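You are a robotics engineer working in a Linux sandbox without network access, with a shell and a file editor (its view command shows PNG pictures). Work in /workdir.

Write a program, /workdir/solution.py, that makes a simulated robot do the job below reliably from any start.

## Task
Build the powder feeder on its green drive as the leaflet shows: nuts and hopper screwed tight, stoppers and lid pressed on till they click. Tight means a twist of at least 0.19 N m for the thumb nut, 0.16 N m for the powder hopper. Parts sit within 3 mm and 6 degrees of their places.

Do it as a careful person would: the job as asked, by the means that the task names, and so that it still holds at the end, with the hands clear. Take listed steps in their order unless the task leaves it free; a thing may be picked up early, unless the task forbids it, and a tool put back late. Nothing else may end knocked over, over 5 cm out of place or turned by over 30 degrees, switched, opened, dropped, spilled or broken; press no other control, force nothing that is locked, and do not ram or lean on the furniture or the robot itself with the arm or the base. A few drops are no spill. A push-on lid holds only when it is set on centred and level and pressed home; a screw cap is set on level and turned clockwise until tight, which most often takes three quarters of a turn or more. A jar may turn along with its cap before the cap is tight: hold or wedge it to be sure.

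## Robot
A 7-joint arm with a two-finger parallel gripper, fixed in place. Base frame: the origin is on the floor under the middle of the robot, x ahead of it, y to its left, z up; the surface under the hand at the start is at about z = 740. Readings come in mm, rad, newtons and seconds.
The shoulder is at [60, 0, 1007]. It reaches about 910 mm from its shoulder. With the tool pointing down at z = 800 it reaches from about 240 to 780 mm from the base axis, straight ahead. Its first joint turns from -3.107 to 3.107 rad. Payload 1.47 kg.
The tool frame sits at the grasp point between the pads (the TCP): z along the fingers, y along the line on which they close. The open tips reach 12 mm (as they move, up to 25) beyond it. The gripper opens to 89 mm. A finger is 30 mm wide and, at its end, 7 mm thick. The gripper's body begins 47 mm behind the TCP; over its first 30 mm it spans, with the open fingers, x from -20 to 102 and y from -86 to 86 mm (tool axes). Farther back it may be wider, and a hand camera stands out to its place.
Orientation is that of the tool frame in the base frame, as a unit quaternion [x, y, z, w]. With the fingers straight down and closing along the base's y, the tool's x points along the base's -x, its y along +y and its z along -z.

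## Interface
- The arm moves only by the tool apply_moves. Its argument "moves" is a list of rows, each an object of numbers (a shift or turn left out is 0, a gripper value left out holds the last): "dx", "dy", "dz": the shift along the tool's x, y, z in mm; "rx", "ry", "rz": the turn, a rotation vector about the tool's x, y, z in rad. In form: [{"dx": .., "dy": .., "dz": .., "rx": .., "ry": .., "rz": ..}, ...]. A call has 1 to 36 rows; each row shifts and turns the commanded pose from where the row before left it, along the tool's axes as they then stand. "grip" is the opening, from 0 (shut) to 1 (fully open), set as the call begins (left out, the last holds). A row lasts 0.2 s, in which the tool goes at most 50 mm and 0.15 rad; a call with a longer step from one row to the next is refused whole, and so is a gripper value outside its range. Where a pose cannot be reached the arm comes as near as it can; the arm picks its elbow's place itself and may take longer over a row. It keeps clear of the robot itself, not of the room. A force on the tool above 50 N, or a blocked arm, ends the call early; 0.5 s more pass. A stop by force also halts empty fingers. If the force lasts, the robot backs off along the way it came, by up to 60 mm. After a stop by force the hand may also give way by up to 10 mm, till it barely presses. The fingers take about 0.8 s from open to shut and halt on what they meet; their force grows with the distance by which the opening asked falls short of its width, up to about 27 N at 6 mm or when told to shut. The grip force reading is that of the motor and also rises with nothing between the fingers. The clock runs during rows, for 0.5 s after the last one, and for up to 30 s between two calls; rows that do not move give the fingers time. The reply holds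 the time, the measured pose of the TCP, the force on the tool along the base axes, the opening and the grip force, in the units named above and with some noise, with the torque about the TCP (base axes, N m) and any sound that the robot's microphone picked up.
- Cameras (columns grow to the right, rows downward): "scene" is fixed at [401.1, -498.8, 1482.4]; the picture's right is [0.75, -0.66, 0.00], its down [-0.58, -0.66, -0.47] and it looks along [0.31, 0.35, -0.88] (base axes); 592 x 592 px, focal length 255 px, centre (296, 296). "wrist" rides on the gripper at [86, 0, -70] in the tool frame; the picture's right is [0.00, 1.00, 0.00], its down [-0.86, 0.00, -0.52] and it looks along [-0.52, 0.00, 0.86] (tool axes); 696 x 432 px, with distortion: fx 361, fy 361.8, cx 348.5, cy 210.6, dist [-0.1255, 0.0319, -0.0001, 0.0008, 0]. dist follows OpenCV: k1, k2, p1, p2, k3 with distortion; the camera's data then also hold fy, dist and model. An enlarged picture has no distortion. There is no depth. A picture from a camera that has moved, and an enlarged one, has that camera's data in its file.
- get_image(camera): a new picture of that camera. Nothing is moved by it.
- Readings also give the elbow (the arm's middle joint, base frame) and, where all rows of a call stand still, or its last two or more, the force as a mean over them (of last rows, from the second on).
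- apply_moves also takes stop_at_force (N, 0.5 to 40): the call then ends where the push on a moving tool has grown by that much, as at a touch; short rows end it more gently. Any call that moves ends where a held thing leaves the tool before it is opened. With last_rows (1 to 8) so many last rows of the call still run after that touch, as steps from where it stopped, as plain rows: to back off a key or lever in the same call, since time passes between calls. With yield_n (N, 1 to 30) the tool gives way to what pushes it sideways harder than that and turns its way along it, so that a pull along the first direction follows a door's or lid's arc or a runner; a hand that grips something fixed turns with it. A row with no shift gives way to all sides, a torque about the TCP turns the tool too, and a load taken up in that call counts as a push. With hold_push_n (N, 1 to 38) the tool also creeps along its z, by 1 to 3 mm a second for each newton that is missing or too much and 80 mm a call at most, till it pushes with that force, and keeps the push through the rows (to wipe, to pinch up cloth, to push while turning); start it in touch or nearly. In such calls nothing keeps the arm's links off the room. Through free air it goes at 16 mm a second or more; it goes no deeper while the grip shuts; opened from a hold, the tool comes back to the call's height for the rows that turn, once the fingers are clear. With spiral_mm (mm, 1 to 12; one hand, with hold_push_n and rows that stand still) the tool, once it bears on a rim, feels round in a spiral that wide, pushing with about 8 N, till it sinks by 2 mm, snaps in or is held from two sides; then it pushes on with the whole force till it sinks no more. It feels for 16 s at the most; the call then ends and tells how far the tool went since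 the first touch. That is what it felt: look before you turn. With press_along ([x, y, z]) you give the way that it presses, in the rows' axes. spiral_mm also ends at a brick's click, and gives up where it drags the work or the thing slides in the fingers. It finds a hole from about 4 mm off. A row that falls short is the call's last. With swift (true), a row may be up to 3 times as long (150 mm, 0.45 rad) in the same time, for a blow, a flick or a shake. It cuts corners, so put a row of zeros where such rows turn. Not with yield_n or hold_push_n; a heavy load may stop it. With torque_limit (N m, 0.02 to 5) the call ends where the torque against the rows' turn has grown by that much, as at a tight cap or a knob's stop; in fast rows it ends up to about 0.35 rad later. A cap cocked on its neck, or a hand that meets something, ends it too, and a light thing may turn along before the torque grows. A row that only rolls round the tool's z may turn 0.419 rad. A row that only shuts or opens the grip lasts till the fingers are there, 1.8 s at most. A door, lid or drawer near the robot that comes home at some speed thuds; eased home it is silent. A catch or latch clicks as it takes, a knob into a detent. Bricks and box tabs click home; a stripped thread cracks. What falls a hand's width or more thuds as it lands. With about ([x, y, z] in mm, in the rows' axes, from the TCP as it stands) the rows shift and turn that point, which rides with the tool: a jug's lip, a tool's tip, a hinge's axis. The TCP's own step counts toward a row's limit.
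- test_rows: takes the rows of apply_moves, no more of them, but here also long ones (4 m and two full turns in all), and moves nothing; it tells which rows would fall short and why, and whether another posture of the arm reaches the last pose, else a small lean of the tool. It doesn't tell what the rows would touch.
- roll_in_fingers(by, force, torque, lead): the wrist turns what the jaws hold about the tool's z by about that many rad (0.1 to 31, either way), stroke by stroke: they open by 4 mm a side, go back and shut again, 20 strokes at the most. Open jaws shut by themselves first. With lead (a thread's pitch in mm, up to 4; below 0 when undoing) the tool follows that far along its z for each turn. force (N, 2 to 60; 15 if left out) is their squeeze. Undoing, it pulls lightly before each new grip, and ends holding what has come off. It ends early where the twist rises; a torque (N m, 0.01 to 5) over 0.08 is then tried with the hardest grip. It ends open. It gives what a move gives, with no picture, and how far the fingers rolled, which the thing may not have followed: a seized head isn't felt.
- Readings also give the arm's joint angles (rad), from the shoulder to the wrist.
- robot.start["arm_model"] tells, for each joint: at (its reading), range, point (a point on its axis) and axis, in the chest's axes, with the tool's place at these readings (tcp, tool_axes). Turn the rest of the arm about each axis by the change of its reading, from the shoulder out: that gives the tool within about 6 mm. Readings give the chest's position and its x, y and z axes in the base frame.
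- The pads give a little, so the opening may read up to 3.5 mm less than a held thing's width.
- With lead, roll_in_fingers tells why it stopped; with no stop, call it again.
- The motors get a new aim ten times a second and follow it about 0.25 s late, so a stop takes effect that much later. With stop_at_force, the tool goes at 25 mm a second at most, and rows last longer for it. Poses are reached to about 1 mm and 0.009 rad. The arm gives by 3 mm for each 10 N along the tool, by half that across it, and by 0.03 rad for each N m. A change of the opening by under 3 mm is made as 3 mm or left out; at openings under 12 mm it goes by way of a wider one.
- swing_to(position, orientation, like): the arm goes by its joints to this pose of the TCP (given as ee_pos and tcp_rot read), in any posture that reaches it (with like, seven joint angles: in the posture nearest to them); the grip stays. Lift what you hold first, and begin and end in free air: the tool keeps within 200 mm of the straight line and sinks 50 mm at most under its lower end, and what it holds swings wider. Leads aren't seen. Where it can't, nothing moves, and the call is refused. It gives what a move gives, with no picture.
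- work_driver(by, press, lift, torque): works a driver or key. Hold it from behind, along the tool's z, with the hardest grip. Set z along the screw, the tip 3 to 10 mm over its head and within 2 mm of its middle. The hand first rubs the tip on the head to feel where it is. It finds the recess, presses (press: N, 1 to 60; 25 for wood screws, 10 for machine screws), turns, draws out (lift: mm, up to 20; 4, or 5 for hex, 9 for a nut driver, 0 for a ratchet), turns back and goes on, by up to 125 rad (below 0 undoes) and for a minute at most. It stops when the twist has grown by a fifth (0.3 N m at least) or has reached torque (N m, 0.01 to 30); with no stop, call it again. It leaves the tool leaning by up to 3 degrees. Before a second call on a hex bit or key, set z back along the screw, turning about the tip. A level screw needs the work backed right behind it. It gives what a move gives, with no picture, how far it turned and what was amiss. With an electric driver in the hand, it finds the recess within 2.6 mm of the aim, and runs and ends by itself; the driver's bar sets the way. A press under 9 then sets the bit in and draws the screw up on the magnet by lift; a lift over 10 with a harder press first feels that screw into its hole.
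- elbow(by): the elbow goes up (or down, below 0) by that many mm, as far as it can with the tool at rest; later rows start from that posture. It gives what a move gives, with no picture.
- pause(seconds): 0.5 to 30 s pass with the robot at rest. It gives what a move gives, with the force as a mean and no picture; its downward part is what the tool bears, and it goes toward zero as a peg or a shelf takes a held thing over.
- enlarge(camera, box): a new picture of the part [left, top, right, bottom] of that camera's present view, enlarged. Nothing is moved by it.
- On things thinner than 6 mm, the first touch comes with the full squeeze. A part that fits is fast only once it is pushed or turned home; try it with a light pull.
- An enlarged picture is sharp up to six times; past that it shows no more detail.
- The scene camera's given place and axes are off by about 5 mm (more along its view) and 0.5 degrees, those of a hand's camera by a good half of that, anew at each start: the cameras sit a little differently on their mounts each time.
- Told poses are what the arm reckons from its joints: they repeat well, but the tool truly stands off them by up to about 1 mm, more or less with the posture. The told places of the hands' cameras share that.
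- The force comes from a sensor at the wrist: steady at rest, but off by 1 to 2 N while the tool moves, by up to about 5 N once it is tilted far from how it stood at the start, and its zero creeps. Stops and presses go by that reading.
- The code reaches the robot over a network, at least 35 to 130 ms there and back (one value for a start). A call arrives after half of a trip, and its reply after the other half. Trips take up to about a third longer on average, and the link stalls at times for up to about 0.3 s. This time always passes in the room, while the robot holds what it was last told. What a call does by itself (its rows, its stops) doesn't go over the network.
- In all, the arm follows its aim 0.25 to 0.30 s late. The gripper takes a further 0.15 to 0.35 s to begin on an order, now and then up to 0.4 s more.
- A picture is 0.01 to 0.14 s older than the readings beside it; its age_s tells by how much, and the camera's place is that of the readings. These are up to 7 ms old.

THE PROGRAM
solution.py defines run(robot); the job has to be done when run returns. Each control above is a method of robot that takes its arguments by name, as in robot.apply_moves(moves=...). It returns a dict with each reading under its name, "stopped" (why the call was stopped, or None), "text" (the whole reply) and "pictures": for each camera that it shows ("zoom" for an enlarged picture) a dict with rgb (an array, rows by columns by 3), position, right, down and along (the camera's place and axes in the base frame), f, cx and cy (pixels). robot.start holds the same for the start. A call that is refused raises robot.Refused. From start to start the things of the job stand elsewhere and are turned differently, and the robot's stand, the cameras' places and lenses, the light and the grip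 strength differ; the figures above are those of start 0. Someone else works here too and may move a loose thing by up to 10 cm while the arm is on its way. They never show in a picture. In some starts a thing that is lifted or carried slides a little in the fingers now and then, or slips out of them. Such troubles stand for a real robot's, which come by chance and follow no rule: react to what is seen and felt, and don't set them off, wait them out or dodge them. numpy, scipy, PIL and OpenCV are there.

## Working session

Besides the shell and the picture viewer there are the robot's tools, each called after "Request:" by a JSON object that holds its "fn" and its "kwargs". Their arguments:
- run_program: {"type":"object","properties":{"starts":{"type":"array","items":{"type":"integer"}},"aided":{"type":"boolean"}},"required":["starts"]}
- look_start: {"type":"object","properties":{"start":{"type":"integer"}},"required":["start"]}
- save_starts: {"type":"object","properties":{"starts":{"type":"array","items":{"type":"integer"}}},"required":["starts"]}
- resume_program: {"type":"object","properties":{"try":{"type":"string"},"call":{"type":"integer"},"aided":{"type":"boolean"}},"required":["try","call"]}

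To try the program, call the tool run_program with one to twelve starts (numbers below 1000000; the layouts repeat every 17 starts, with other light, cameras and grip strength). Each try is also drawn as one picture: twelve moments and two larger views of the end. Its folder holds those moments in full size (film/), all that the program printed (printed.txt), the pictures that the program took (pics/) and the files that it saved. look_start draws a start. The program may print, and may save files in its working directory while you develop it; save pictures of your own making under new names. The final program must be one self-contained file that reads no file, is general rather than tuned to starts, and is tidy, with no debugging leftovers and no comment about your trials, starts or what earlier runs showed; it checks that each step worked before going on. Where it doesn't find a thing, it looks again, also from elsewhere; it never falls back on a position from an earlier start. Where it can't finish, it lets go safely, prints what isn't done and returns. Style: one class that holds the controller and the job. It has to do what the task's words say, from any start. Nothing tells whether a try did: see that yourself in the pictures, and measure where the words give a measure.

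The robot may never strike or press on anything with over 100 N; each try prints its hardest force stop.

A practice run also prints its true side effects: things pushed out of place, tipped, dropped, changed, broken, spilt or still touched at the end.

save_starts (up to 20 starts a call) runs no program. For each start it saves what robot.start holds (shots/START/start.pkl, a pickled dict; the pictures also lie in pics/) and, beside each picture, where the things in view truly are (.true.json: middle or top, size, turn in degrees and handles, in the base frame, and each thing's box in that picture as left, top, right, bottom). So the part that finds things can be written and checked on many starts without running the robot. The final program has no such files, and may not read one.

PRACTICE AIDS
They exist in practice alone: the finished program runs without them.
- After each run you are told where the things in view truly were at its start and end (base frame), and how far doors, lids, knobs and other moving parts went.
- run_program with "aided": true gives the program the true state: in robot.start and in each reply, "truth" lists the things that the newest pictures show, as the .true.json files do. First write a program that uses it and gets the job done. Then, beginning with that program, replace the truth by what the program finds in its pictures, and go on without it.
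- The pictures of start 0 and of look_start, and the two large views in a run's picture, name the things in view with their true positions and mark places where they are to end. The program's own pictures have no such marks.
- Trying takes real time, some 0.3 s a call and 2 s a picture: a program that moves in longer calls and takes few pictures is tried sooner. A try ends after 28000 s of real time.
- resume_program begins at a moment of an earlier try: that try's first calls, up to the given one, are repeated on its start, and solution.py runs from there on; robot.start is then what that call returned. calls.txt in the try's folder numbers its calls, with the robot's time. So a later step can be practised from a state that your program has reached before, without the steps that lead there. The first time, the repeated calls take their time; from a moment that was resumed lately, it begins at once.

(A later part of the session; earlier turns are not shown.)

```bash
cd /workdir; sed -n 1,520p dev/main.py
```

```text
"""Builds the powder feeder on its green drive, in the order of the leaflet.

Lengths are in mm. A pose is a 4 x 4 matrix; a part's frame has its origin in the
middle of its underside and z up along its axis.
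"""
from contextlib import suppress
from itertools import product
from types import SimpleNamespace as Record

import cv2
import numpy as np
from scipy import ndimage
from scipy.optimize import least_squares
from scipy.spatial import KDTree
from scipy.spatial.transform import Rotation

UP = np.array([0.0, 0.0, 1.0])
BENCH = 740.0
LOOKOUT = BENCH + 330
WITHIN_REACH = ((310, 980), (-560, 560))
FULL_GAP = 88.8
FINGER_HALF_WIDTH = 15.5


# ---------------------------------------------------------------- geometry

def unit(v):
    return np.asarray(v, float) / (np.linalg.norm(v, axis=-1, keepdims=True) + 1e-12)


def shift(x=0.0, y=0.0, z=0.0):
    pose = np.eye(4)
    pose[:3, 3] = x, y, z
    return pose


def turn(x=0.0, y=0.0, z=0.0):
    """The pose that turns by a rotation vector, in degrees."""
    pose = np.eye(4)
    pose[:3, :3] = Rotation.from_rotvec([x, y, z], degrees=True).as_matrix()
    return pose


def nudge(six):
    return shift(*six[:3]) @ turn(*six[3:])


def apply(pose, points):
    return np.asarray(points, float) @ pose[:3, :3].T + pose[:3, 3]


def apply_each(poses, points):
    return points @ poses[:, :3, :3].transpose(0, 2, 1) + poses[:, None, :3, 3]


def inverse(pose):
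    return np.linalg.inv(pose)


def heading_of(v):
    return np.degrees(np.arctan2(v[1], v[0]))


def wrap(degrees):
    return (degrees + 180) % 360 - 180


def angle_between(a, b):
    return np.degrees(np.arccos(np.clip(unit(a) @ unit(b), -1, 1)))


def turn_between(a, b):
    return np.degrees(Rotation.from_matrix(a[:3, :3].T @ b[:3, :3]).magnitude())


def tilt_of(pose):
    return angle_between(pose[:3, 2], UP)


def downward(heading, lean=0.0):
    """Fingers down with the camera toward the heading, the tips leaning that way too."""
    return turn(z=heading) @ turn(y=-lean) @ turn(x=180)


HOME = shift(560, 0, LOOKOUT) @ downward(0, 10)


def between(a, b, share):
    spin = Rotation.from_matrix(a[:3, :3].T @ b[:3, :3]).as_rotvec(degrees=True)
    pose = a @ turn(*(spin * share))
    pose[:3, 3] += share * (b[:3, 3] - a[:3, 3])
    return pose


def circle(x, y, radius, z, spacing=1.2):
    """Points and tangents of a level circle."""
    count = int(np.clip(2 * np.pi * radius / spacing, 16, 120))
    a = (np.arange(count) + 0.5) * 2 * np.pi / count
    c, s = np.cos(a), np.sin(a)
    return np.c_[x + radius * c, y + radius * s, np.full(count, z)], np.c_[-s, c, 0 * a]


def segment(a, b, spacing=1.5):
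    """Points and tangents of a straight edge."""
    a, b = np.array(a, float), np.array(b, float)
    count = int(np.clip(np.linalg.norm(b - a) / spacing, 2, 40))
    share = (np.arange(count)[:, None] + 0.5) / count
    return a + share * (b - a), np.tile(unit(b - a), (count, 1))


def rectangle(x0, x1, y0, y1, z, spacing=1.5):
    corners = [(x0, y0, z), (x1, y0, z), (x1, y1, z), (x0, y1, z)]
    return [segment(corners[i - 1], corners[i], spacing) for i in range(4)]


def plate(x0, x1, y0, y1, z):
    return [segment((x, y0, z), (x, y1, z), 4) for x in np.linspace(x0, x1, (x1 - x0) // 4)]


# ---------------------------------------------------------------- the parts

def band(radius, low, top, slant=90):
    """Where the pads take a part: by a band of that radius, closing at that slant to its axis.

    A part that is taken askew may twist in the fingers, so it counts as held down to a small gap.
    """
    across, along = np.sin(np.radians(slant)), np.cos(np.radians(slant))
    width, askew = 2 * radius * across + (top - low) * along, 0 < slant < 90
    return Record(radius=radius, low=low, top=top, across=across, along=along, askew=askew, width=width,
                  least=2.5 if askew else width - 3.8)


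def anyhow(radius, height):
    """Holds for a small part that lies too near something to be taken properly."""
    return [band(radius, 0, height, slant) for slant in range(0, 90, 15)]


def shape(name, section, face, holds=(), marks=(), bulk=(), period=0, reversible=False):
    """A turned part.

    section: the (radius, height) corners of its cross-section.
    face: the height of its telling level face, then its coloured rings (colour, radii, x, y).
    holds: the band by which it is fitted, then any by which it can be shifted when that is out of reach.
    marks: further edges that show on it; bulk: further edges that stand in the way.
    period: the turn about its axis after which it looks the same again; 0 if it is round.
    reversible: whether it is the same either way up.
    """
    section = np.array(section, float)
    solid = np.zeros((int(section[:, 1].max() * 10) + 3, int(section[:, 0].max() * 10) + 3), np.uint8)
    cv2.fillPoly(solid, [np.round(section * 10).astype(np.int32) + (0, 1)], 1)
    solid = ndimage.binary_erosion(solid, np.ones((3, 3)), border_value=1)
    shell = [edge[0] for edge in bulk]
    for a, b in zip(section, np.roll(section, -1, 0)):
        for radius, z in np.linspace(a, b, int(np.linalg.norm(b - a) / 10) + 1, endpoint=False):
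            shell.append(circle(0, 0, radius, z, 6)[0])
    shell, (radius, height) = np.vstack(shell), section.max(0)
    return Record(name=name, face=face, section=section, solid=solid, holds=holds, period=period,
                  keyed=period >= 180, reversible=reversible, radius=radius, height=height,
                  edges=[circle(0, 0, r, z) for r, z in section if r > 0] + list(marks), shell=shell,
                  size=2 * np.linalg.norm(shell - height / 2 * UP, axis=1).max(),
                  stands=shell[shell[:, 2] < 1.5, 0].max() > height / 6, lies=height > shell[:, 0].max())


def washer_section(bore, radius):
    return [(bore, .5), (bore + .5, 0), (radius - .4, 0), (radius, .4),
            (radius, 3.6), (radius - .4, 4), (bore + .5, 4), (bore, 3.5)]


def fin_edges():
    for angle in range(0, 360, 60):
        for y in (-1.55, 1.55):
            yield segment(*apply(turn(z=angle), [(5, y, 56.6), (21.4, y, 56.6)]), 2.5)


DRIVE_HEIGHT = 40.0
TRAY_HEIGHT, PEG_HEIGHT = 22.0, 8.0
PLATTER_TOP = 4.0
STUD_Y, STUD_TOP = 61.0, 54.0
COVER_THICKNESS = 8.0
NECK_X = 16.0
NUT_TORQUE, HOPPER_TORQUE = 0.19, 0.16
SHOE_HOLES = {'black': (-42, -17), 'white': (-42, 17)}
STOPPER_HOLES = {'red': (-53, -58), 'blue': (-53, 58)}
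STUD_HOLES = [(-NECK_X, STUD_Y), (-NECK_X, -STUD_Y)]

DRIVE = shape(
    'drive', [(0, .5), (41, .5), (41, 1.8), (39.5, 4), (5, 4), (5, 22.1), (3.8, 23.6), (0, 23.6)],
    face=(2, ('metal', 8, 37, 0, 0), *[('green', 0, 12, x, y) for x in (-38, 38) for y in (-63, 63)]),
    marks=[circle(0, y, r, z, .4) for y in (STUD_Y, -STUD_Y) for r, z in ((2, STUD_TOP), (3, 52.5))],
    bulk=plate(-56, 56, -81, 81, 0) + plate(-12, 12, -103, 103, 8 - DRIVE_HEIGHT)
    + [segment((0, y, 0), (0, y, STUD_TOP + 3), 4) for y in (STUD_Y, -STUD_Y)], period=180)
THRUST_WASHER = shape('white thrust washer', washer_section(5.3, 15.95),
                      face=(4, ('white', 7, 14, 0, 0)), holds=[band(16, -4, 4)], reversible=True)
BRASS_WASHER = shape('brass washer', washer_section(3.4, 9),
                     face=(4, ('brass', 4, 8, 0, 0)), holds=[band(9, -4, 4)], reversible=True)
DISC = shape(
    'metering disc',
    [(5.35, 0), (37.3, 0), (37.3, 3.8), (36.5, 4.6), (9.6, 5.2), (9.6, 14.25), (9, 14.85), (5.35, 14.85)],
    face=(4, ('brass', 14, 34, 0, 0)), holds=[band(9.6, 6, 15.4), band(37.3, -4, 4)])
RING = shape('chamber ring', [(41.6, .5), (49, .5), (49, 25.6), (42.5, 26), (41.7, 24.6)],
             face=(26, ('blue', 43, 48, 0, 0)), holds=[band(4.7, 15.5, 26)], reversible=True)
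COVER = shape(
    'chamber cover', [(8, 8), (15, 8), (15, 23), (14.1, 24), (8.8, 24), (8, 23.1)],
    face=(8, *[('metal', 0, 20, 10, y) for y in (-50, 50)],
          *[(colour, 3, 9, *at) for colour, at in STOPPER_HOLES.items()]),
    marks=rectangle(-67, 35, -76, 76, 8)
    + [circle(*at, 3.5, 8, .6) for at in STUD_HOLES]
    + [circle(*at, r, 8) for at in SHOE_HOLES.values() for r in (6.5, 12)]
    + [circle(*at, r, 8) for at in STOPPER_HOLES.values() for r in (3.5, 9)],
    bulk=plate(-67, 35, -76, 76, 8) + rectangle(-67, 35, -76, 76, 0, 6),
    holds=[band(15, 10, 24)], period=360)
NUT = shape(
    'thumb nut',
    [(3.35, .8), (4.15, 0), (6.5, 0), (7, .5), (7, 7.05), (12, 7.05), (12.4, 7.45),
     (12.4, 16.6), (12, 17), (4.15, 17), (3.35, 16.2)],
    face=(17, ('metal', 5, 11, 0, 0)), holds=[band(12.5, 9.5, 17), *anyhow(12.5, 17)])
SHOES = {colour: shape(
    f'{colour} shoe', [(0, 0), (4.6, 0), (5.9, 1.3), (5.9, 19.6), (9, 19.6), (9, 34.4), (8.4, 35), (0, 35)],
    face=(35, (colour, 0, 7, 0, 0)), holds=[band(9, 24, 35), *anyhow(9, 35)])
    for colour in SHOE_HOLES}
STOPPERS = {colour: shape(
    f'{colour} stopper',
    [(0, 0), (1, 0), (2.9, 2), (2.9, 8.5), (4.5, 8.5), (4.5, 14.3), (6.9, 14.3), (6.9, 27.5), (6.4, 28), (0, 28)],
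    face=(28, (colour, 0, 5, 0, 0)), holds=[band(7, 16, 28), *anyhow(7, 28)])
    for colour in STOPPER_HOLES}
HOPPER = shape(
    'powder hopper',
    [(15.5, 0), (19.15, 0), (19.15, 18.55), (26.95, 36.75), (26.95, 49.4), (26.95, 79.3), (26.95, 96),
     (23.9, 96), (23.9, 37), (8, 16), (8, 14), (15.5, 14)],
    face=(96, ('metal', 0, 26, 0, 0)), holds=[band(27, 74, 96), band(27, 38, 60)])
STIRRER = shape(
    'stirrer',
    [(0, 57), (2.9, 57), (2.9, 78.2), (5.9, 78.2), (5.9, 101.5), (5.4, 102), (0, 102)],
    face=(102, ('red', 0, 5, 0, 0)), marks=fin_edges(),
    bulk=[circle(0, 0, r, z, 6) for r, z in ((3, 0), (7, 6), (3, 20), (22, 34), (22, 45), (22, 57))],
    holds=[band(6, 86, 102), band(22, 34, 57, slant=85)], period=60)
LID = shape(
    'hopper lid', [(0, 1), (29.8, 1), (29.8, 13.2), (28.8, 14.2), (12, 14.2), (12, 33), (11, 34), (0, 34)],
    face=(14, ('black', 0, 27, 0, 0)), holds=[band(12, 18, 34), band(29.8, 1, 14)])


# The plainest things come first: what stands where they do cannot be another part.
KIT = [DRIVE, COVER, RING, DISC, HOPPER, LID, STIRRER, THRUST_WASHER, SHOES['white'], *STOPPERS.values(),
       BRASS_WASHER, BRASS_WASHER, NUT, NUT, SHOES['black']]


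def middle_of(kind, pose):
    return apply(pose, (0, 0, kind.height / 2))


def lying_at(kind, spot, heading, tilt=90.0):
    """The pose of a part that rests on a spot, with its top tilted toward the heading."""
    pose = turn(z=heading) @ turn(y=tilt) @ shift(z=-kind.height / 2)
    return shift(*spot) @ shift(z=-apply(pose, kind.shell)[:, 2].min()) @ pose


def is_seated(kind, pose, seat):
    turned = turn_between(pose, seat) if kind.keyed else tilt_of(pose)
    return turned < 5 and np.linalg.norm(middle_of(kind, pose) - middle_of(kind, seat)) < 2.5


def outline(kind, eye):
    """The edges of a part that show from the eye, as points and tangents in its frame."""
    edges = list(kind.edges)
    toward, away = np.arctan2(eye[1], eye[0]), np.hypot(eye[0], eye[1])
    for (r0, z0), (r1, z1) in zip(kind.section, np.roll(kind.section, -1, 0)):
        if z1 - z0 > 3:
            grazing = (r0 + (eye[2] - z0) * (r1 - r0) / (z1 - z0)) / max(away, 1e-6)
            for a in toward + np.arccos(grazing) * np.array([1, -1]) if abs(grazing) < 1 else ():
                c, s = np.cos(a), np.sin(a)
                edges.append(segment((r0 * c, r0 * s, z0), (r1 * c, r1 * s, z1), 1.0))
    points, tangents = (np.vstack(column) for column in zip(*edges))
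    steps = np.r_[0.2:2:0.2, 2:110:1.0]
    rays = points[:, None] + unit(eye - points)[:, None] * steps[:, None]
    rows = np.clip(np.round(rays[..., 2] * 10) + 1, 0, kind.solid.shape[0] - 1).astype(int)
    columns = np.minimum(np.hypot(rays[..., 0], rays[..., 1]) * 10 + .5, kind.solid.shape[1] - 1)
    shown = ~kind.solid[rows, columns.astype(int)].any(1)
    return points[shown], tangents[shown]


# ---------------------------------------------------------------- the hand

def tip_reach(gap):
    """How far the fingertips stand beyond the TCP."""
    return np.interp(gap, [0, 8, 26, 36, 53, 74, 88.8], [23.9, 24.4, 24.5, 23.8, 21.8, 17, 11.9])


def hand_boxes(gap):
    """The fingers and the gripper's body as boxes (low corner, high corner) in the tool frame."""
    g, tip = gap / 2, tip_reach(gap)
    finger = np.array([
        [(-16, g, tip - 42), (16, g + 8, tip + .3)],
        [(-10, g, tip - 42), (10, g + 14, tip - 9)],
        [(-15, g - 2, tip - 70), (15, g + 22, tip - 38)],
        [(-9, g + 10, tip - 95), (9, 57 + .35 * gap, tip - 52)]])
    other = np.sort(finger * (1, -1, 1), axis=1)
    body = np.array([
        [(-26, -53, -150), (26, 53, -47)], [(-38, -50, -285), (38, 50, -95)],
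        [(-58, -16, -122), (-30, 16, -84)], [(35, -6, -132), (80, 6, -88)],
        [(74, -15, -103), (111, 15, -65)]])
    return np.concatenate([finger, other, body])


def lowest_tip(pose, gap):
    """The lowest corner of the fingertips."""
    corners = apply(pose, [(x, y, tip_reach(gap)) for x in (-FINGER_HALF_WIDTH, FINGER_HALF_WIDTH)
                           for y in (-gap / 2 - 7, gap / 2 + 7)])
    return corners[:, 2].min()


def behind_fingers(view, points):
    """Which points the fingers hide from the hand camera."""
    to_tool = inverse(view.tool)
    eye = apply(to_tool, view.pose[:3, 3])
    rays = (apply(to_tool, points) - eye)[..., None, None, :]
    share = (hand_boxes(view.gap - 1.6)[:8] - eye) / np.where(np.abs(rays) < 1e-6, 1e-6, rays)
    enter, leave = share.min(-2).max(-1), share.max(-2).min(-1)
    return ((enter < leave) & (enter < 1) & (leave > 0)).any(-1)


# ---------------------------------------------------------------- pictures

def camera_pose(picture):
    pose = shift(*picture['position'])
    axes = np.array([picture['right'], picture['down'], picture['along']], float).T
    pose[:3, :3] = Rotation.from_matrix(axes).as_matrix()
    return pose


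def project(view, points):
    local = (np.asarray(points, float) - view.pose[:3, 3]) @ view.pose[:3, :3]
    depth = np.maximum(local[..., 2], 1)
    x, y = local[..., 0] / depth, local[..., 1] / depth
    if view.dist is not None:
        k1, k2, p1, p2 = view.dist[:4]
        r2 = x * x + y * y
        gain = 1 + k1 * r2 + k2 * r2 * r2
        x, y = (x * gain + 2 * p1 * x * y + p2 * (r2 + 2 * x * x),
                y * gain + p1 * (r2 + 2 * y * y) + 2 * p2 * x * y)
    return np.stack([view.cx + view.fx * x, view.cy + view.fy * y], -1)


def in_picture(view, pixels, margin=0):
    size = np.array(view.rgb.shape[1::-1])
    return ((pixels >= margin) & (pixels <= size - 1 - margin)).all(-1)


def sample(image, pixels):
    flat = pixels.reshape(-1, 2).astype(np.float32)
    padded = np.vstack([flat, np.zeros((-len(flat) % 1024, 2), np.float32)]).reshape(-1, 1024, 2)
    values = cv2.remap(image, padded, None, cv2.INTER_LINEAR, borderValue=0)
    return values.reshape(-1, *image.shape[2:])[:len(flat)].reshape(pixels.shape[:-1] + image.shape[2:])


def edge_strength(view, pixels, normals, blur):
    """How much more the picture changes along the normals than across them, against its grain."""
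    if blur not in view.slopes:
        image = np.sqrt(view.rgb.astype(np.float32) + 6)
        slopes = [ndimage.gaussian_filter(image, (blur, blur, 0), order=order)
                  for order in ((0, 1, 0), (1, 0, 0))]
        grain = 2.5 * np.median(np.abs(slopes[0][::3, ::3])) + 0.03 / blur
        view.slopes[blur] = np.concatenate(slopes, -1) / grain
    slopes = view.slopes[blur]
    gx, gy = sample(slopes[..., :3].copy(), pixels), sample(slopes[..., 3:].copy(), pixels)
    nx, ny = normals[..., :1], normals[..., 1:]
    along = np.sqrt(((gx * nx + gy * ny) ** 2).mean(-1))
    across = np.sqrt(((gx * ny - gy * nx) ** 2).mean(-1))
    return np.maximum(along - across, 0)


def shown_edges(view, kind, pose):
    """A part's visible edge points, with their pixels and their normals in the picture."""
    points, tangents = outline(kind, apply(inverse(pose), view.pose[:3, 3]))
    pixels = project(view, apply(pose, points))
    along = unit(project(view, apply(pose, points + 0.1 * tangents)) - pixels)
    keep = in_picture(view, pixels, 4) & ~behind_fingers(view, apply(pose, points))
    return points[keep], pixels[keep], along[keep][:, ::-1] * (1, -1)


def pixel_size(view, point):
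    return (np.asarray(point) - view.pose[:3, 3]) @ view.pose[:3, 2] / view.fx


def edge_scores(view, points, normals, trials, blur):
    """How well the picture bears out a part's edge points at each of the trial poses."""
    stride = len(points) // 250 + 1
    scores = []
    for batch in np.array_split(trials, len(trials) // 1500 + 1):
        pixels = project(view, apply_each(batch, points[::stride]))
        strength = edge_strength(view, pixels, normals[::stride], blur)
        scores.append((strength / (strength + 3)).mean(1))
    return np.concatenate(scores)


def search(view, kind, pose, shifts=(), turns=()):
    """Searches, coarse to fine, up to the given shifts and turns about the part's top, either way."""
    ranges = np.array([(*v, 0, 0, 0) for v in shifts] + [(0, 0, 0, *v) for v in turns], float)
    while True:
        points, pixels, normals = shown_edges(view, kind, pose)
        if len(points) < 20:
            return pose
        probes = project(view, apply_each(moved(kind, pose, ranges / 50), points))
        spans = 50 * np.percentile(np.abs(((probes - pixels) * normals).sum(-1)), 90, axis=1) + 1e-6
        step = 1.0
        while np.prod(2 * np.round(spans / step) + 1) > 4000:
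            step *= 1.15
        amounts = np.stack(np.meshgrid(*(steps_within(1, step / span) for span in spans)), -1)
        trials = moved(kind, pose, amounts.reshape(-1, len(spans)) @ ranges)
        blur = float(np.clip(2 ** np.round(np.log2(step * .75)), 1, 8))
        pose = trials[edge_scores(view, points, normals, trials, blur).argmax()]
        if step == 1:
            return pose
        ranges = ranges * np.minimum(1.6 * step / spans, 1)[:, None]


def moved(kind, pose, changes):
    """The poses that a part has after these shifts and turns about its top."""
    top = apply(pose, (0, 0, kind.height))
    spins = Rotation.from_rotvec(changes[:, 3:], degrees=True).as_matrix()
    poses = np.tile(np.eye(4), (len(changes), 1, 1))
    poses[:, :3, :3] = spins @ pose[:3, :3]
    poses[:, :3, 3] = top + changes[:, :3] + spins @ (pose[:3, 3] - top)
    return poses


def steps_within(limit, step):
    count = int(limit / step + 0.5)
    return np.arange(-count, count + 1) * step


def sight(view, kind, pose):
    """The direction in which the camera sees a part's top."""
    return unit(apply(pose, (0, 0, kind.height)) - view.pose[:3, 3])


def slide_search(view, kind, pose, radius, depth=0.0, spin=0.0):
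    return search(view, kind, pose, [(radius, 0, 0), (0, radius, 0), depth * sight(view, kind, pose)], [spin * UP])


def match_edges(view, kind, pose, reach):
    """Pairs each visible edge point with the nearest edge in the picture."""
    points, pixels, normals = shown_edges(view, kind, pose)
    if len(points) < 20:
        return Record(view=view, points=points[:0], pixels=pixels[:0], normals=normals[:0], count=20)
    offsets = np.arange(-reach, reach + 0.01, 0.25)
    strength = edge_strength(view, pixels[:, None] + offsets[:, None] * normals[:, None],
                             normals[:, None], 1.0)
    inner = strength[:, 1:-1]
    peaks = (inner >= strength[:, :-2]) & (inner > strength[:, 2:]) & (inner > 1.5)
    worth = np.where(peaks, np.sqrt(inner) / (1 + (2 * offsets[1:-1] / reach) ** 2), 0)
    found = peaks.any(1)
    pixels = pixels + offsets[1:-1][worth.argmax(1), None] * normals
    return Record(view=view, points=points[found], pixels=pixels[found], normals=normals[found],
                  count=len(points))


def misfit(match, pose):
    return ((project(match.view, apply(pose, match.points)) - match.pixels) * match.normals).sum(1)


def refine(views, kind, pose, freedom):
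    """Fits a pose to the edges in some views. Gives it with the share of edges that agree.

    freedom: how far the pose may be expected to be off, in mm along and degrees about the part's axes.
    """
    start, amount, freedom = pose, np.zeros(6), np.array(freedom, float)

    def misfits(pose):
        return np.concatenate([misfit(match, pose) for match in matches])

    for reach in (3.0, 2.0, 1.5):
        matches = [match_edges(view, kind, pose, reach) for view in views]
        if len(misfits(pose)) < 12:
            return start, 0.0
        amount = least_squares(lambda a: np.r_[misfits(start @ nudge(a * freedom)), a],
                               amount, loss='soft_l1', f_scale=0.5).x
        pose = start @ nudge(amount * freedom)
    return pose, (np.abs(misfits(pose)) < 1).sum() / sum(match.count for match in matches)


def better_fit(view, kind, poses, freedom):
    """The best of the fits that start from each of the poses."""
    return max((refine([view], kind, pose, freedom) for pose in poses), key=lambda fit: fit[1])


def shrunk(view, point, cell):
    """The view with coarser pixels, each that many mm wide at the point."""
    scale = min(pixel_size(view, point) / cell, 1)
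    return Record(rgb=cv2.resize(view.rgb, None, fx=scale, fy=scale, interpolation=cv2.INTER_AREA),
                  fx=view.fx * scale, fy=view.fy * scale, cx=(view.cx + .5) * scale - .5,
                  cy=(view.cy + .5) * scale - .5, dist=view.dist, slopes={}, pose=view.pose, tool=view.tool,
                  gap=view.gap)


def attitudes(kind, heading):
    """The ways in which a part may lie, about 12 degrees apart."""
    spins = heading + np.array((-8, 0, 8) if kind.keyed else np.arange(0, kind.period or 1, 20))
    for tilt in range(0, 37 if kind.keyed else 97 if kind.reversible else 181, 12):
        for a in np.linspace(0, 2 * np.pi, int(30 * np.sin(np.radians(tilt))) + 1, endpoint=False):
            for spin in spins:
                yield turn(tilt * np.cos(a), tilt * np.sin(a)) @ turn(z=spin)


def lie_of(views, kind, guess):
    """Tries every attitude of a part near a guessed pose. Gives the best pose with its share of edges."""
    middle, cell = middle_of(kind, guess), max(kind.size / 50, 0.5)
    levels = [[shrunk(view, middle, cell / finer) for view in views] for finer in (1, 2, 4)]
    steps = 1.5 * np.arange(-12, 13)
    offsets = np.stack(np.meshgrid(steps, steps), -1)[:, :, None]
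    shifts = cell * np.stack(np.meshgrid(steps, steps, steps), -1).reshape(-1, 3)
    lookups = [(project(view, middle + shifts) - project(view, middle)) / 1.5 + 12 for view in levels[0]]
    found = []
    for attitude in attitudes(kind, heading_of(guess[:3, 0])):
        pose, scores = shift(*middle) @ attitude @ shift(z=-kind.height / 2), np.zeros(len(shifts))
        for view, lookup in zip(levels[0], lookups):
            _, pixels, normals = shown_edges(view, kind, pose)
            stride = len(pixels) // 100 + 1
            if len(pixels) >= 20:
                strength = edge_strength(view, pixels[::stride] + offsets, normals[::stride], 1.0)
                scores += sample((strength / (strength + 3)).mean(-1).astype(np.float32), lookup)
```

```bash
cd /workdir; sed -n 520,930p dev/main.py
```

```text
                scores += sample((strength / (strength + 3)).mean(-1).astype(np.float32), lookup)
        found.append((shift(*shifts[scores.argmax()]) @ pose, scores.max()))
    poses = [pose for pose, _ in sorted(found, key=lambda fit: -fit[1])]
    for count, level in zip((24, 12, 6), levels):
        fits = [refine(level, kind, pose, (10, 10, 10, 10, 10, 10 if kind.period else 0))
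                for pose in poses[:count] + [guess]]
        # A plain underside fits easily, so an attitude that explains more edges counts for more.
        fits.sort(key=lambda fit: -fit[1] * len(shown_edges(level[0], kind, fit[0])[0]) ** 0.3)
        poses = [pose for pose, _ in fits]
    return fits[0]


def meeting_point(eyes, points, trust=0.2):
    """The point nearest to the lines of sight from the eyes through the points, and its distance from them."""
    across = [np.eye(3) - np.outer(ray, ray) for ray in unit(np.array(points) - eyes)]
    rows = np.vstack(across + [trust * np.eye(3)])
    wanted = np.concatenate([a @ eye for a, eye in zip(across, eyes)] + [trust * np.mean(points, axis=0)])
    point = np.linalg.lstsq(rows, wanted, rcond=None)[0]
    return point, np.linalg.norm(rows @ point - wanted)


# ---------------------------------------------------------------- finding things

CELL = 2.0
# Range of brightness, tint (red and blue over green) and its tolerance: logarithms, against the bench.
COLOURS = {
    'bench': ((-.5, .4), (0, 0), .06),
    'green': ((-.6, 0), (-.23, .01), .1),
    'tray': ((-.6, -.1), (.05, .15), .05),
    'metal': ((-.9, .9), (.12, .09), .06),
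    'white': ((.25, .9), (.13, .05), .08),
    'black': ((-1.8, -.42), (.12, .1), .07),
    'brass': ((-.8, .6), (.33, -.65), .35),
    'red': ((-1.2, .1), (1, .03), .5),
    'blue': ((-1, .2), (-.2, .52), .25),
    'paper': ((0, .9), (.15, 0), .07)}


def hues(kind):
    return {'metal' if colour in ('white', 'black') else colour for colour, *_ in kind.face[1:]}


def level_grid(window, z, spacing=CELL):
    x, y = np.meshgrid(np.arange(*window[0], spacing), np.arange(*window[1], spacing), indexing='ij')
    return np.stack([x, y, np.full(x.shape, z)], -1)


def add_tones(view):
    """Adds the picture's colours against the bench's, and the mask of what the fingers leave clear."""
    clear = np.ones(view.rgb.shape[:2], np.uint8)
    for box in hand_boxes(view.gap)[:8]:
        corners = np.stack(np.meshgrid(*box.T), -1).reshape(-1, 3)
        pixels = np.clip(project(view, apply(view.tool, corners)), -5000, 5000).astype(np.int32)
        cv2.fillConvexPoly(clear, cv2.convexHull(pixels), 0)
    view.clear = ndimage.binary_erosion(clear, iterations=10).astype(np.float32)
    tones = np.log(cv2.GaussianBlur(view.rgb.astype(np.float32), (0, 0), .7) + 8)
    pixels = project(view, level_grid(((420, 850), (-470, 350)), BENCH, 8))
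    view.tones = tones - np.median(sample(tones, pixels[sample(view.clear, pixels) > .9]), axis=0)
    return view


def without(view, things):
    """The view with the edges of some things toned down, so that they are not soon taken for another's."""
    weights = np.ones_like(view.clear)
    for thing in things:
        for x, y in shown_edges(view, thing.kind, thing.pose)[1].round().astype(int).tolist():
            cv2.circle(weights, (x, y), 2, .35, -1)
    return Record(**{**vars(view), 'clear': view.clear * weights})


def likeness(tones, colour):
    (dark, bright), (red, blue), tolerance = COLOURS[colour]
    r, g, b = np.moveaxis(tones, -1, 0)
    level = (r + g + b) / 3
    off = (((level - np.clip(level, dark, bright)) / .1) ** 2
           + ((r - g - red) ** 2 + (b - g - blue) ** 2) / tolerance ** 2)
    return 1 / (1 + off * off)


def laid_flat(views, grid):
    """Each view's tones on a level grid, with how clearly it sees the cells."""
    for view in views:
        pixels = project(view, grid)
        clear = sample(view.clear, pixels)
        if clear.any():
            yield sample(view.tones, pixels), clear


def evidence(views, grid, colours):
    """Maps of some colours, and of the edges' doubled direction, as the views agree on them."""
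    maps = np.zeros((len(colours) + 3, *grid.shape[:2]), np.float32)
    for tones, clear in laid_flat(views, grid):
        gx, gy = (cv2.Sobel(tones, -1, *order, scale=1 / 8) for order in ((0, 1), (1, 0)))
        xx, xy, yy = (np.einsum('ijk,ijk->ij', *pair) for pair in ((gx, gx), (gx, gy), (gy, gy)))
        seen, power = clear > .3, (xx + yy + .003) / np.maximum(clear, .3)
        maps += seen * np.array([*(likeness(tones, c) for c in colours), (xx - yy) / power, 2 * xy / power, seen])
    maps = maps[:-1] / (maps[-1] + .3)
    return dict(zip(colours, maps)), maps[-2:]


def face_score(kind, angle, colours, edges):
    """How well a part's face, turned by that angle, suits each cell of the maps."""
    height, *rings = kind.face
    half = int(np.linalg.norm(kind.shell[:, :2], axis=1).max() / CELL) + 2
    cells = apply(turn(z=-angle), level_grid([(-half * CELL, half * CELL + 1)] * 2, 0))
    score = 1.0
    for colour, inner, outer, x, y in rings:
        away = np.hypot(cells[..., 0] - x, cells[..., 1] - y)
        stencil = ((away >= inner) & (away <= outer)).astype(np.float32)
        score = score * np.maximum(correlate(colours[colour], stencil / stencil.sum()), 0) ** (1 / len(rings))
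    points, tangents = (apply(turn(z=angle), np.vstack(column)) for column in zip(*kind.edges))
    level = (np.abs(points[:, 2] - height) < 1.6) & (np.abs(tangents[:, 2]) < .1)
    doubled = 2 * np.arctan2(tangents[level, 1], tangents[level, 0])
    agreement = 0.0
    for field, weights in zip(edges, (-np.cos(doubled), -np.sin(doubled))):
        stencil = np.zeros(cells.shape[:2], np.float32)
        np.add.at(stencil, tuple((np.round(points[level, :2] / CELL).astype(int) + half).T), weights)
        agreement = agreement + correlate(field, stencil / level.sum())
    return score * np.maximum(agreement, 0)


def flank_score(kind, angle, colours, edges):
    """How well a part on its side, with its top toward that angle, suits each cell of the maps."""
    half = int(kind.size / 2 / CELL) + 3
    along, aside, _ = np.moveaxis(
        apply(turn(z=-angle), level_grid([(-half * CELL, half * CELL + 1)] * 2, 0)), -1, 0)
    widths = (kind.solid * np.arange(kind.solid.shape[1])).max(1) / 10
    width = np.interp(10 * (along + kind.height / 2), np.arange(len(widths)), widths, left=0, right=0)
    stencil = np.clip((width - np.abs(aside)) / CELL + .5, 0, width > 0).astype(np.float32)
    gx, gy = np.gradient(ndimage.gaussian_filter(stencil, .5))
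    agreement = (correlate(edges[0], gx * gx - gy * gy) + correlate(edges[1], 2 * gx * gy)) / (gx * gx + gy * gy).sum()
    return np.maximum(correlate(colours[kind.face[1][0]], stencil / stencil.sum()), 0) * np.maximum(agreement, 0)


def correlate(image, stencil):
    return cv2.filter2D(image, -1, stencil, borderType=cv2.BORDER_CONSTANT)


def sightings(views, kind, window, heights, lying=False):
    """The places in a window where a part seems to stand, or to lie, as (score, pose)."""
    found = []
    for z in heights:
        grid = level_grid(window, z + (kind.radius if lying else kind.face[0]))
        maps = evidence(views, grid, sorted({ring[0] for ring in kind.face[1:]}))
        for angle in (range(0, 360, 15) if lying
                      else np.arange(0, kind.period, 4) - kind.period / 2 if kind.keyed else (0,)):
            score = (flank_score if lying else face_score)(kind, angle, *maps)
            peaks = (score == cv2.dilate(score, np.ones((9, 9)))) & (score > max(.1, score.max() / 4))
            for peak, (x, y, _) in zip(score[peaks], grid[peaks]):
                spot = x, y, max(z, BENCH)
                found.append((peak, lying_at(kind, spot, angle) if lying else shift(*spot) @ turn(z=angle)))
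    return found


def straight_run(points, least):
    """The longest straight run among some points on the bench, if it has that many of them.

    Gives the points along it and its normal, which points away from the robot.
    """
    if len(points) < least:
        return None
    angles = np.radians(np.arange(0, 360, .5))
    normals = np.c_[np.cos(angles), np.sin(angles), 0 * angles]
    strips = np.maximum(points @ normals.T // 8, 0).astype(int)
    votes = np.array([np.convolve(np.bincount(column, minlength=200), (1, 1))[2:200] for column in strips.T])
    best, strip = np.unravel_index(votes.argmax(), votes.shape)
    run = points[np.abs(points @ normals[best] - 8 * (strip + 2)) < 9]
    if len(run) < least:
        return None
    middle = run.mean(0)
    along = np.linalg.svd(run - middle, full_matrices=False)[2][0]
    reach = (run - middle) @ along
    normal = np.cross(along, UP)
    return middle + np.arange(reach.min() - 20, reach.max() + 20, 12)[:, None] * along, normal * np.sign(normal @ middle)


def tray_top(views):
    """Points all over the top of the parts tray, up to its edges."""
    grid = level_grid(WITHIN_REACH, BENCH + TRAY_HEIGHT)
    shown = ndimage.binary_opening(evidence(views, grid, ['tray'])[0]['tray'] > .5, np.ones((8, 8)))
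    patches, count = ndimage.label(ndimage.binary_dilation(shown, iterations=8))
    if not count:
        return np.zeros((1, 3))
    cells = grid[shown & (patches == np.bincount(patches[shown]).argmax())]
    middle, size, angle = cv2.minAreaRect(cells[:, :2].astype(np.float32))
    x, y = np.meshgrid(*(np.linspace(-half, half, int(half / 2)) for half in np.array(size) / 2 + CELL))
    return apply(shift(*middle, BENCH + TRAY_HEIGHT) @ turn(z=angle), np.c_[x.ravel(), y.ravel(), 0 * x.ravel()])


def surroundings(views):
    """Points of what bounds the work place: the neighbour's side of the yellow line, the leaflet and the wall."""
    bearings = np.radians(np.arange(-65, 65, .6))
    rays = np.c_[np.cos(bearings), np.sin(bearings), 0 * bearings]
    grid = rays[:, None] * np.arange(350.0, 1120, 4)[:, None] + BENCH * UP
    flat = [(tones, clear > .99) for tones, clear in laid_flat(views, grid)]
    seen = sum(mask for _, mask in flat)
    bench, paper, yellow = (sum(likeness(tones, colour) * mask for tones, mask in flat) / np.maximum(seen, 1)
                            for colour in ('bench', 'paper', 'brass'))
    patches, _ = ndimage.label(ndimage.binary_opening(bench > .4, np.ones((3, 3))))
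    bench = (patches > 0) & (np.bincount(patches.ravel())[patches] > 1500)
    ends = {True: [], False: []}
    for ray in np.flatnonzero(bench.any(1)):
        last = np.flatnonzero(bench[ray])[-1]
        if (seen[ray, last:last + 9] > 0).sum() == 9:
            ends[bool(paper[ray, last + 1:last + 6].max() > .8)].append(grid[ray, last])
    sheets = [np.zeros((1, 3))]
    for points, least, start, slope, extent in (
            (grid[yellow > .5], 80, (15, 60), (1, 0), 200),
            (np.array(ends[True]), 15, (-4, 0), (.57, .82), 330),
            (np.array(ends[False]), 15, (-4, 0), (0, 1), 700)):
        run = straight_run(points, least)
        if run is not None:
            for outward, up in start + np.arange(0, extent, 12)[:, None] * slope:
                sheets.append(run[0] + outward * run[1] + up * UP)
    return np.vstack(sheets)


# ---------------------------------------------------------------- controller and job

class FeederBuilder:
    """Drives the arm and builds the feeder."""

    def __init__(self, robot):
        self.robot = robot
        self.state = robot.start
        self.goal = self.tool()
        self.mount = np.zeros(6)
        self.lens = robot.start['pictures']['wrist']
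        self.things = [Record(kind=kind, pose=None, last=np.zeros(3), fitted=False, upset=False, misses=[], failed=[])
                       for kind in KIT]
        self.drive = self.things[0]
        self.room = self.tray = self.cup = self.pegs = self.bare = np.zeros((1, 3))
        self.held = self.hold = self.grip = self.seen = None
        self.clicks = 0
        model = robot.start['arm_model']
        joints = np.array(model['point'], float)
        to_wrist = np.array(model['tool_axes']) @ (joints[4] - model['tcp'])
        self.shoulder = joints[1] + robot.start['chest position']
        self.wrist_back, self.wrist_aside = -to_wrist[2], np.hypot(*to_wrist[:2])
        self.upper_arm, self.forearm = np.linalg.norm(joints[3:5] - joints[[1, 3]], axis=1)
        self.crook = np.radians(angle_between(joints[4] - joints[3], model['axis'][4]))
        self.camera = inverse(self.tool()) @ camera_pose(self.lens)

    # ------------------------------------------------------------ moving

    def tool(self):
        pose = shift(*self.state['ee_pos'])
        pose[:3, :3] = Rotation.from_quat(self.state['tcp_rot']).as_matrix()
        return pose

    def gap(self):
        return self.state['finger_gap']

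    def command(self, control, **arguments):
        self.state = getattr(self.robot, control)(**arguments)
        self.clicks += 'heard: snap' in self.state['text'] or 'heard: click' in self.state['text']

    def check_hold(self):
        """Raises LookupError if the held part has left the fingers."""
        if self.held and self.gap() < self.hold.least:
            thing, self.held, self.goal = self.held, None, self.tool()
            thing.pose, thing.upset = self.goal @ self.grip, True
            raise LookupError(f'the {thing.kind.name} slipped out of the fingers')

    def follow(self, poses, step=45.0, swivel=8.0, rest=0, **options):
        """Goes through the poses in straight lines. Tells whether the tool got to the last."""
        rows, aims, at = [], [], self.goal
        for start, pose in zip([self.goal] + poses, poses):
            count = int(max(np.linalg.norm((pose - start)[:3, 3]) / step, turn_between(start, pose) / swivel) + 0.99)
            for index in range(count):
                # Rows are sent in round figures; what that leaves over is made up in the next one.
                change = inverse(at) @ between(start, pose, (index + 1) / count)
                values = np.r_[change[:3, 3].round(1), Rotation.from_matrix(change[:3, :3]).as_rotvec().round(3)]
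                rows.append(dict(zip(('dx', 'dy', 'dz', 'rx', 'ry', 'rz'), values.tolist())))
                at = at @ shift(*values[:3]) @ turn(*np.degrees(values[3:]))
                aims.append(at)
        rows += [{'dz': 0.0}] * rest
        aims += [at] * rest
        for first in range(0, len(rows), 36):
            self.command('apply_moves', moves=rows[first:first + 36], **options)
            self.goal = aims[first:first + 36][-1]
            self.check_hold()
            if self.state['stopped'] or 'out of reach' in self.state['text']:
                self.goal = self.tool()
                return False
        return True

    def go(self, poses, **options):
        """Follows the poses through free air, and raises LookupError if the tool stays short of the last."""
        if not self.follow(poses, **options) and (
                self.state['stopped'] or np.linalg.norm((self.tool() - poses[-1])[:3, 3]) > 4):
            raise LookupError('the arm did not get through')

    def settle(self, pose, tolerance=0.5):
        """Goes to a pose in free air and trims what the arm's servos leave over."""
        self.go([pose], step=20, rest=2)
        for _ in range(3):
            error = (pose - self.tool())[:3, 3]
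            if np.hypot(*error[:2]) < tolerance:
                break
            self.follow([shift(*(error * (0.7, 0.7, 0))) @ self.goal], rest=2)

    def set_gap(self, gap):
        self.follow([], rest=4, grip=float(np.clip(gap / FULL_GAP, 0, 1)))

    def feel_down(self, distance, force, step=1.0):
        """Lowers the tool by up to that distance. Tells whether it touched something."""
        return not self.follow([shift(z=-distance) @ self.goal], step=step, stop_at_force=force)

    def bearing(self, point):
        return heading_of(np.asarray(point)[:2] - self.shoulder[:2])

    def posture(self, pose):
        """How the arm stands, with its elbow up, at a pose of the tool."""
        axis, back = pose[:3, 2], pose[:3, 3] - self.wrist_back * pose[:3, 2]
        along = back - self.shoulder
        for _ in range(4):
            aside = unit(along - (along @ axis) * axis)
            wrist = back - self.wrist_aside * aside
            span = wrist - self.shoulder
            reach = np.sqrt(span @ span)
            corner = (self.forearm ** 2 + reach ** 2 - self.upper_arm ** 2) / (2 * self.forearm * reach)
            pitch = np.arcsin(span[2] / reach) - np.arccos(min(corner, 1)) - self.crook
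            level = unit(span * (1, 1, 0))
            along = np.cos(pitch) * level + np.sin(pitch) * UP
        downturn = axis @ (np.sin(pitch) * level - np.cos(pitch) * UP)
        return Record(wrist=wrist, along=along, stretched=reach > self.upper_arm + self.forearm - 9,
                      folded=along @ axis > 0.95 or downturn < -0.1, wound=aside @ pose[:3, 0] < -0.92)

    def reaches(self, pose):
        """Tells whether the arm takes a pose with room to spare in all its joints."""
        arm = self.posture(pose)
        return not (arm.stretched or arm.folded or arm.wound)

    def eased(self, pose):
        """The pose, drawn toward the shoulder and righted as far as the arm demands."""
        inward = unit((self.shoulder - pose[:3, 3]) * (1, 1, 0))
        for _ in range(100):
            arm = self.posture(pose)
            if arm.stretched:
                pose = shift(*(3 * inward)) @ pose
            elif arm.folded:
                pose = pose @ turn(*(2 * unit(np.cross(UP, inward @ pose[:3, :3]))))
            else:
                break
        return pose

    def obstacles(self, *ignored):
        shells = [apply(thing.pose, thing.kind.shell) for thing in self.things
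                  if thing.pose is not None and thing is not self.held
                  and not any(thing is other for other in ignored)]
        return np.vstack(shells + [self.room, self.tray, self.cup, self.pegs])

    def clearance(self, pose, gap, points):
        """The least distance, up to 25, of the hand, wrist and forearm from the points and the bench."""
        boxes = hand_boxes(gap)
        local = apply(inverse(pose), points)
        local = local[((local > boxes.min((0, 1)) - 25) & (local < boxes.max((0, 1)) + 25)).all(1), None]
        beyond = np.maximum(boxes[:, 0] - local, local - boxes[:, 1])
        least = (np.linalg.norm(np.maximum(beyond, 0), axis=2) + np.minimum(beyond.max(2), 0)).min(initial=25)
        least = min(least, (boxes[8:] * pose[2, :3]).min(1).sum(1).min() + pose[2, 3] - BENCH)
        arm = self.posture(pose)
        for centre in ((arm.wrist + apply(pose, (0, 0, 40 - self.wrist_back))) / 2,
                       *(arm.wrist - back * arm.along for back in (0, 70, 140))):
            offsets = points - centre
            least = min(least, np.sqrt(np.einsum('ij,ij->i', offsets, offsets).min(initial=1e6)) - 58,
                        centre[2] - BENCH - 58)
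        return least

    def load_clearance(self, pose, points):
        """How high the held part passes over the points near it."""
        if self.held is None:
            return 100.0
        shell = apply(pose @ self.grip, self.held.kind.shell)
        low, high = shell.min(0) - 12, shell.max(0) + 12
        near = ((points > low) & (points < high))[:, :2].all(1)
        return shell[:, 2].min() - points[near, 2].max(initial=BENCH)

    def crossing(self, start, end):
        """Poses on a level way between two poses; the hand turns without passing its end stop."""
        turns = [wrap(heading_of(p[:3, 1]) + 90 - self.bearing(p[:3, 3])) + self.bearing(p[:3, 3])
                 for p in (start, end)]
        bare = [shift(*p[:3, 3]) @ turn(z=-a) @ shift(*-p[:3, 3]) @ p for p, a in zip((start, end), turns)]
        count = int(max(np.linalg.norm((end - start)[:3, 3]) / 40, abs(turns[1] - turns[0]) / 15)) + 1
        way = []
        for share in np.linspace(0, 1, count + 1):
            pose = between(*bare, share)
            pose[:3, :3] = turn(z=np.interp(share, (0, 1), turns))[:3, :3] @ pose[:3, :3]
            way.append(pose)
        return way

    def route(self, start, end, gap):
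        """The lowest free way from straight over one pose to straight over another.

        Where the hand has no room to turn, the way bends toward the middle of the bench.
        """
        points = self.obstacles()
        margin = min(12, *(self.clearance(self.eased(shift(z=200) @ pose), width, points) - 2
                           for pose, width in ((start, self.gap()), (start, gap), (end, gap))))

        def is_clear(pose, width):
            return self.clearance(pose, width, points) > max(margin, 0) and self.load_clearance(pose, points) > 12

        for pull in (0, 0.3, 0.6):
            stops = [start, *(shift(y=-pull * pose[1, 3]) @ pose for pose in (start, end)), end]
            level = [pose for a, b in zip(stops, stops[1:]) for pose in self.crossing(a, b)]
            for height in np.arange(min(start[2, 3], end[2, 3]), LOOKOUT + 100, 12):
                way = []
                for pose in level:
                    way.append(self.eased(shift(z=max(height - pose[2, 3], 0)) @ pose))
                    if not is_clear(way[-1], gap):
```

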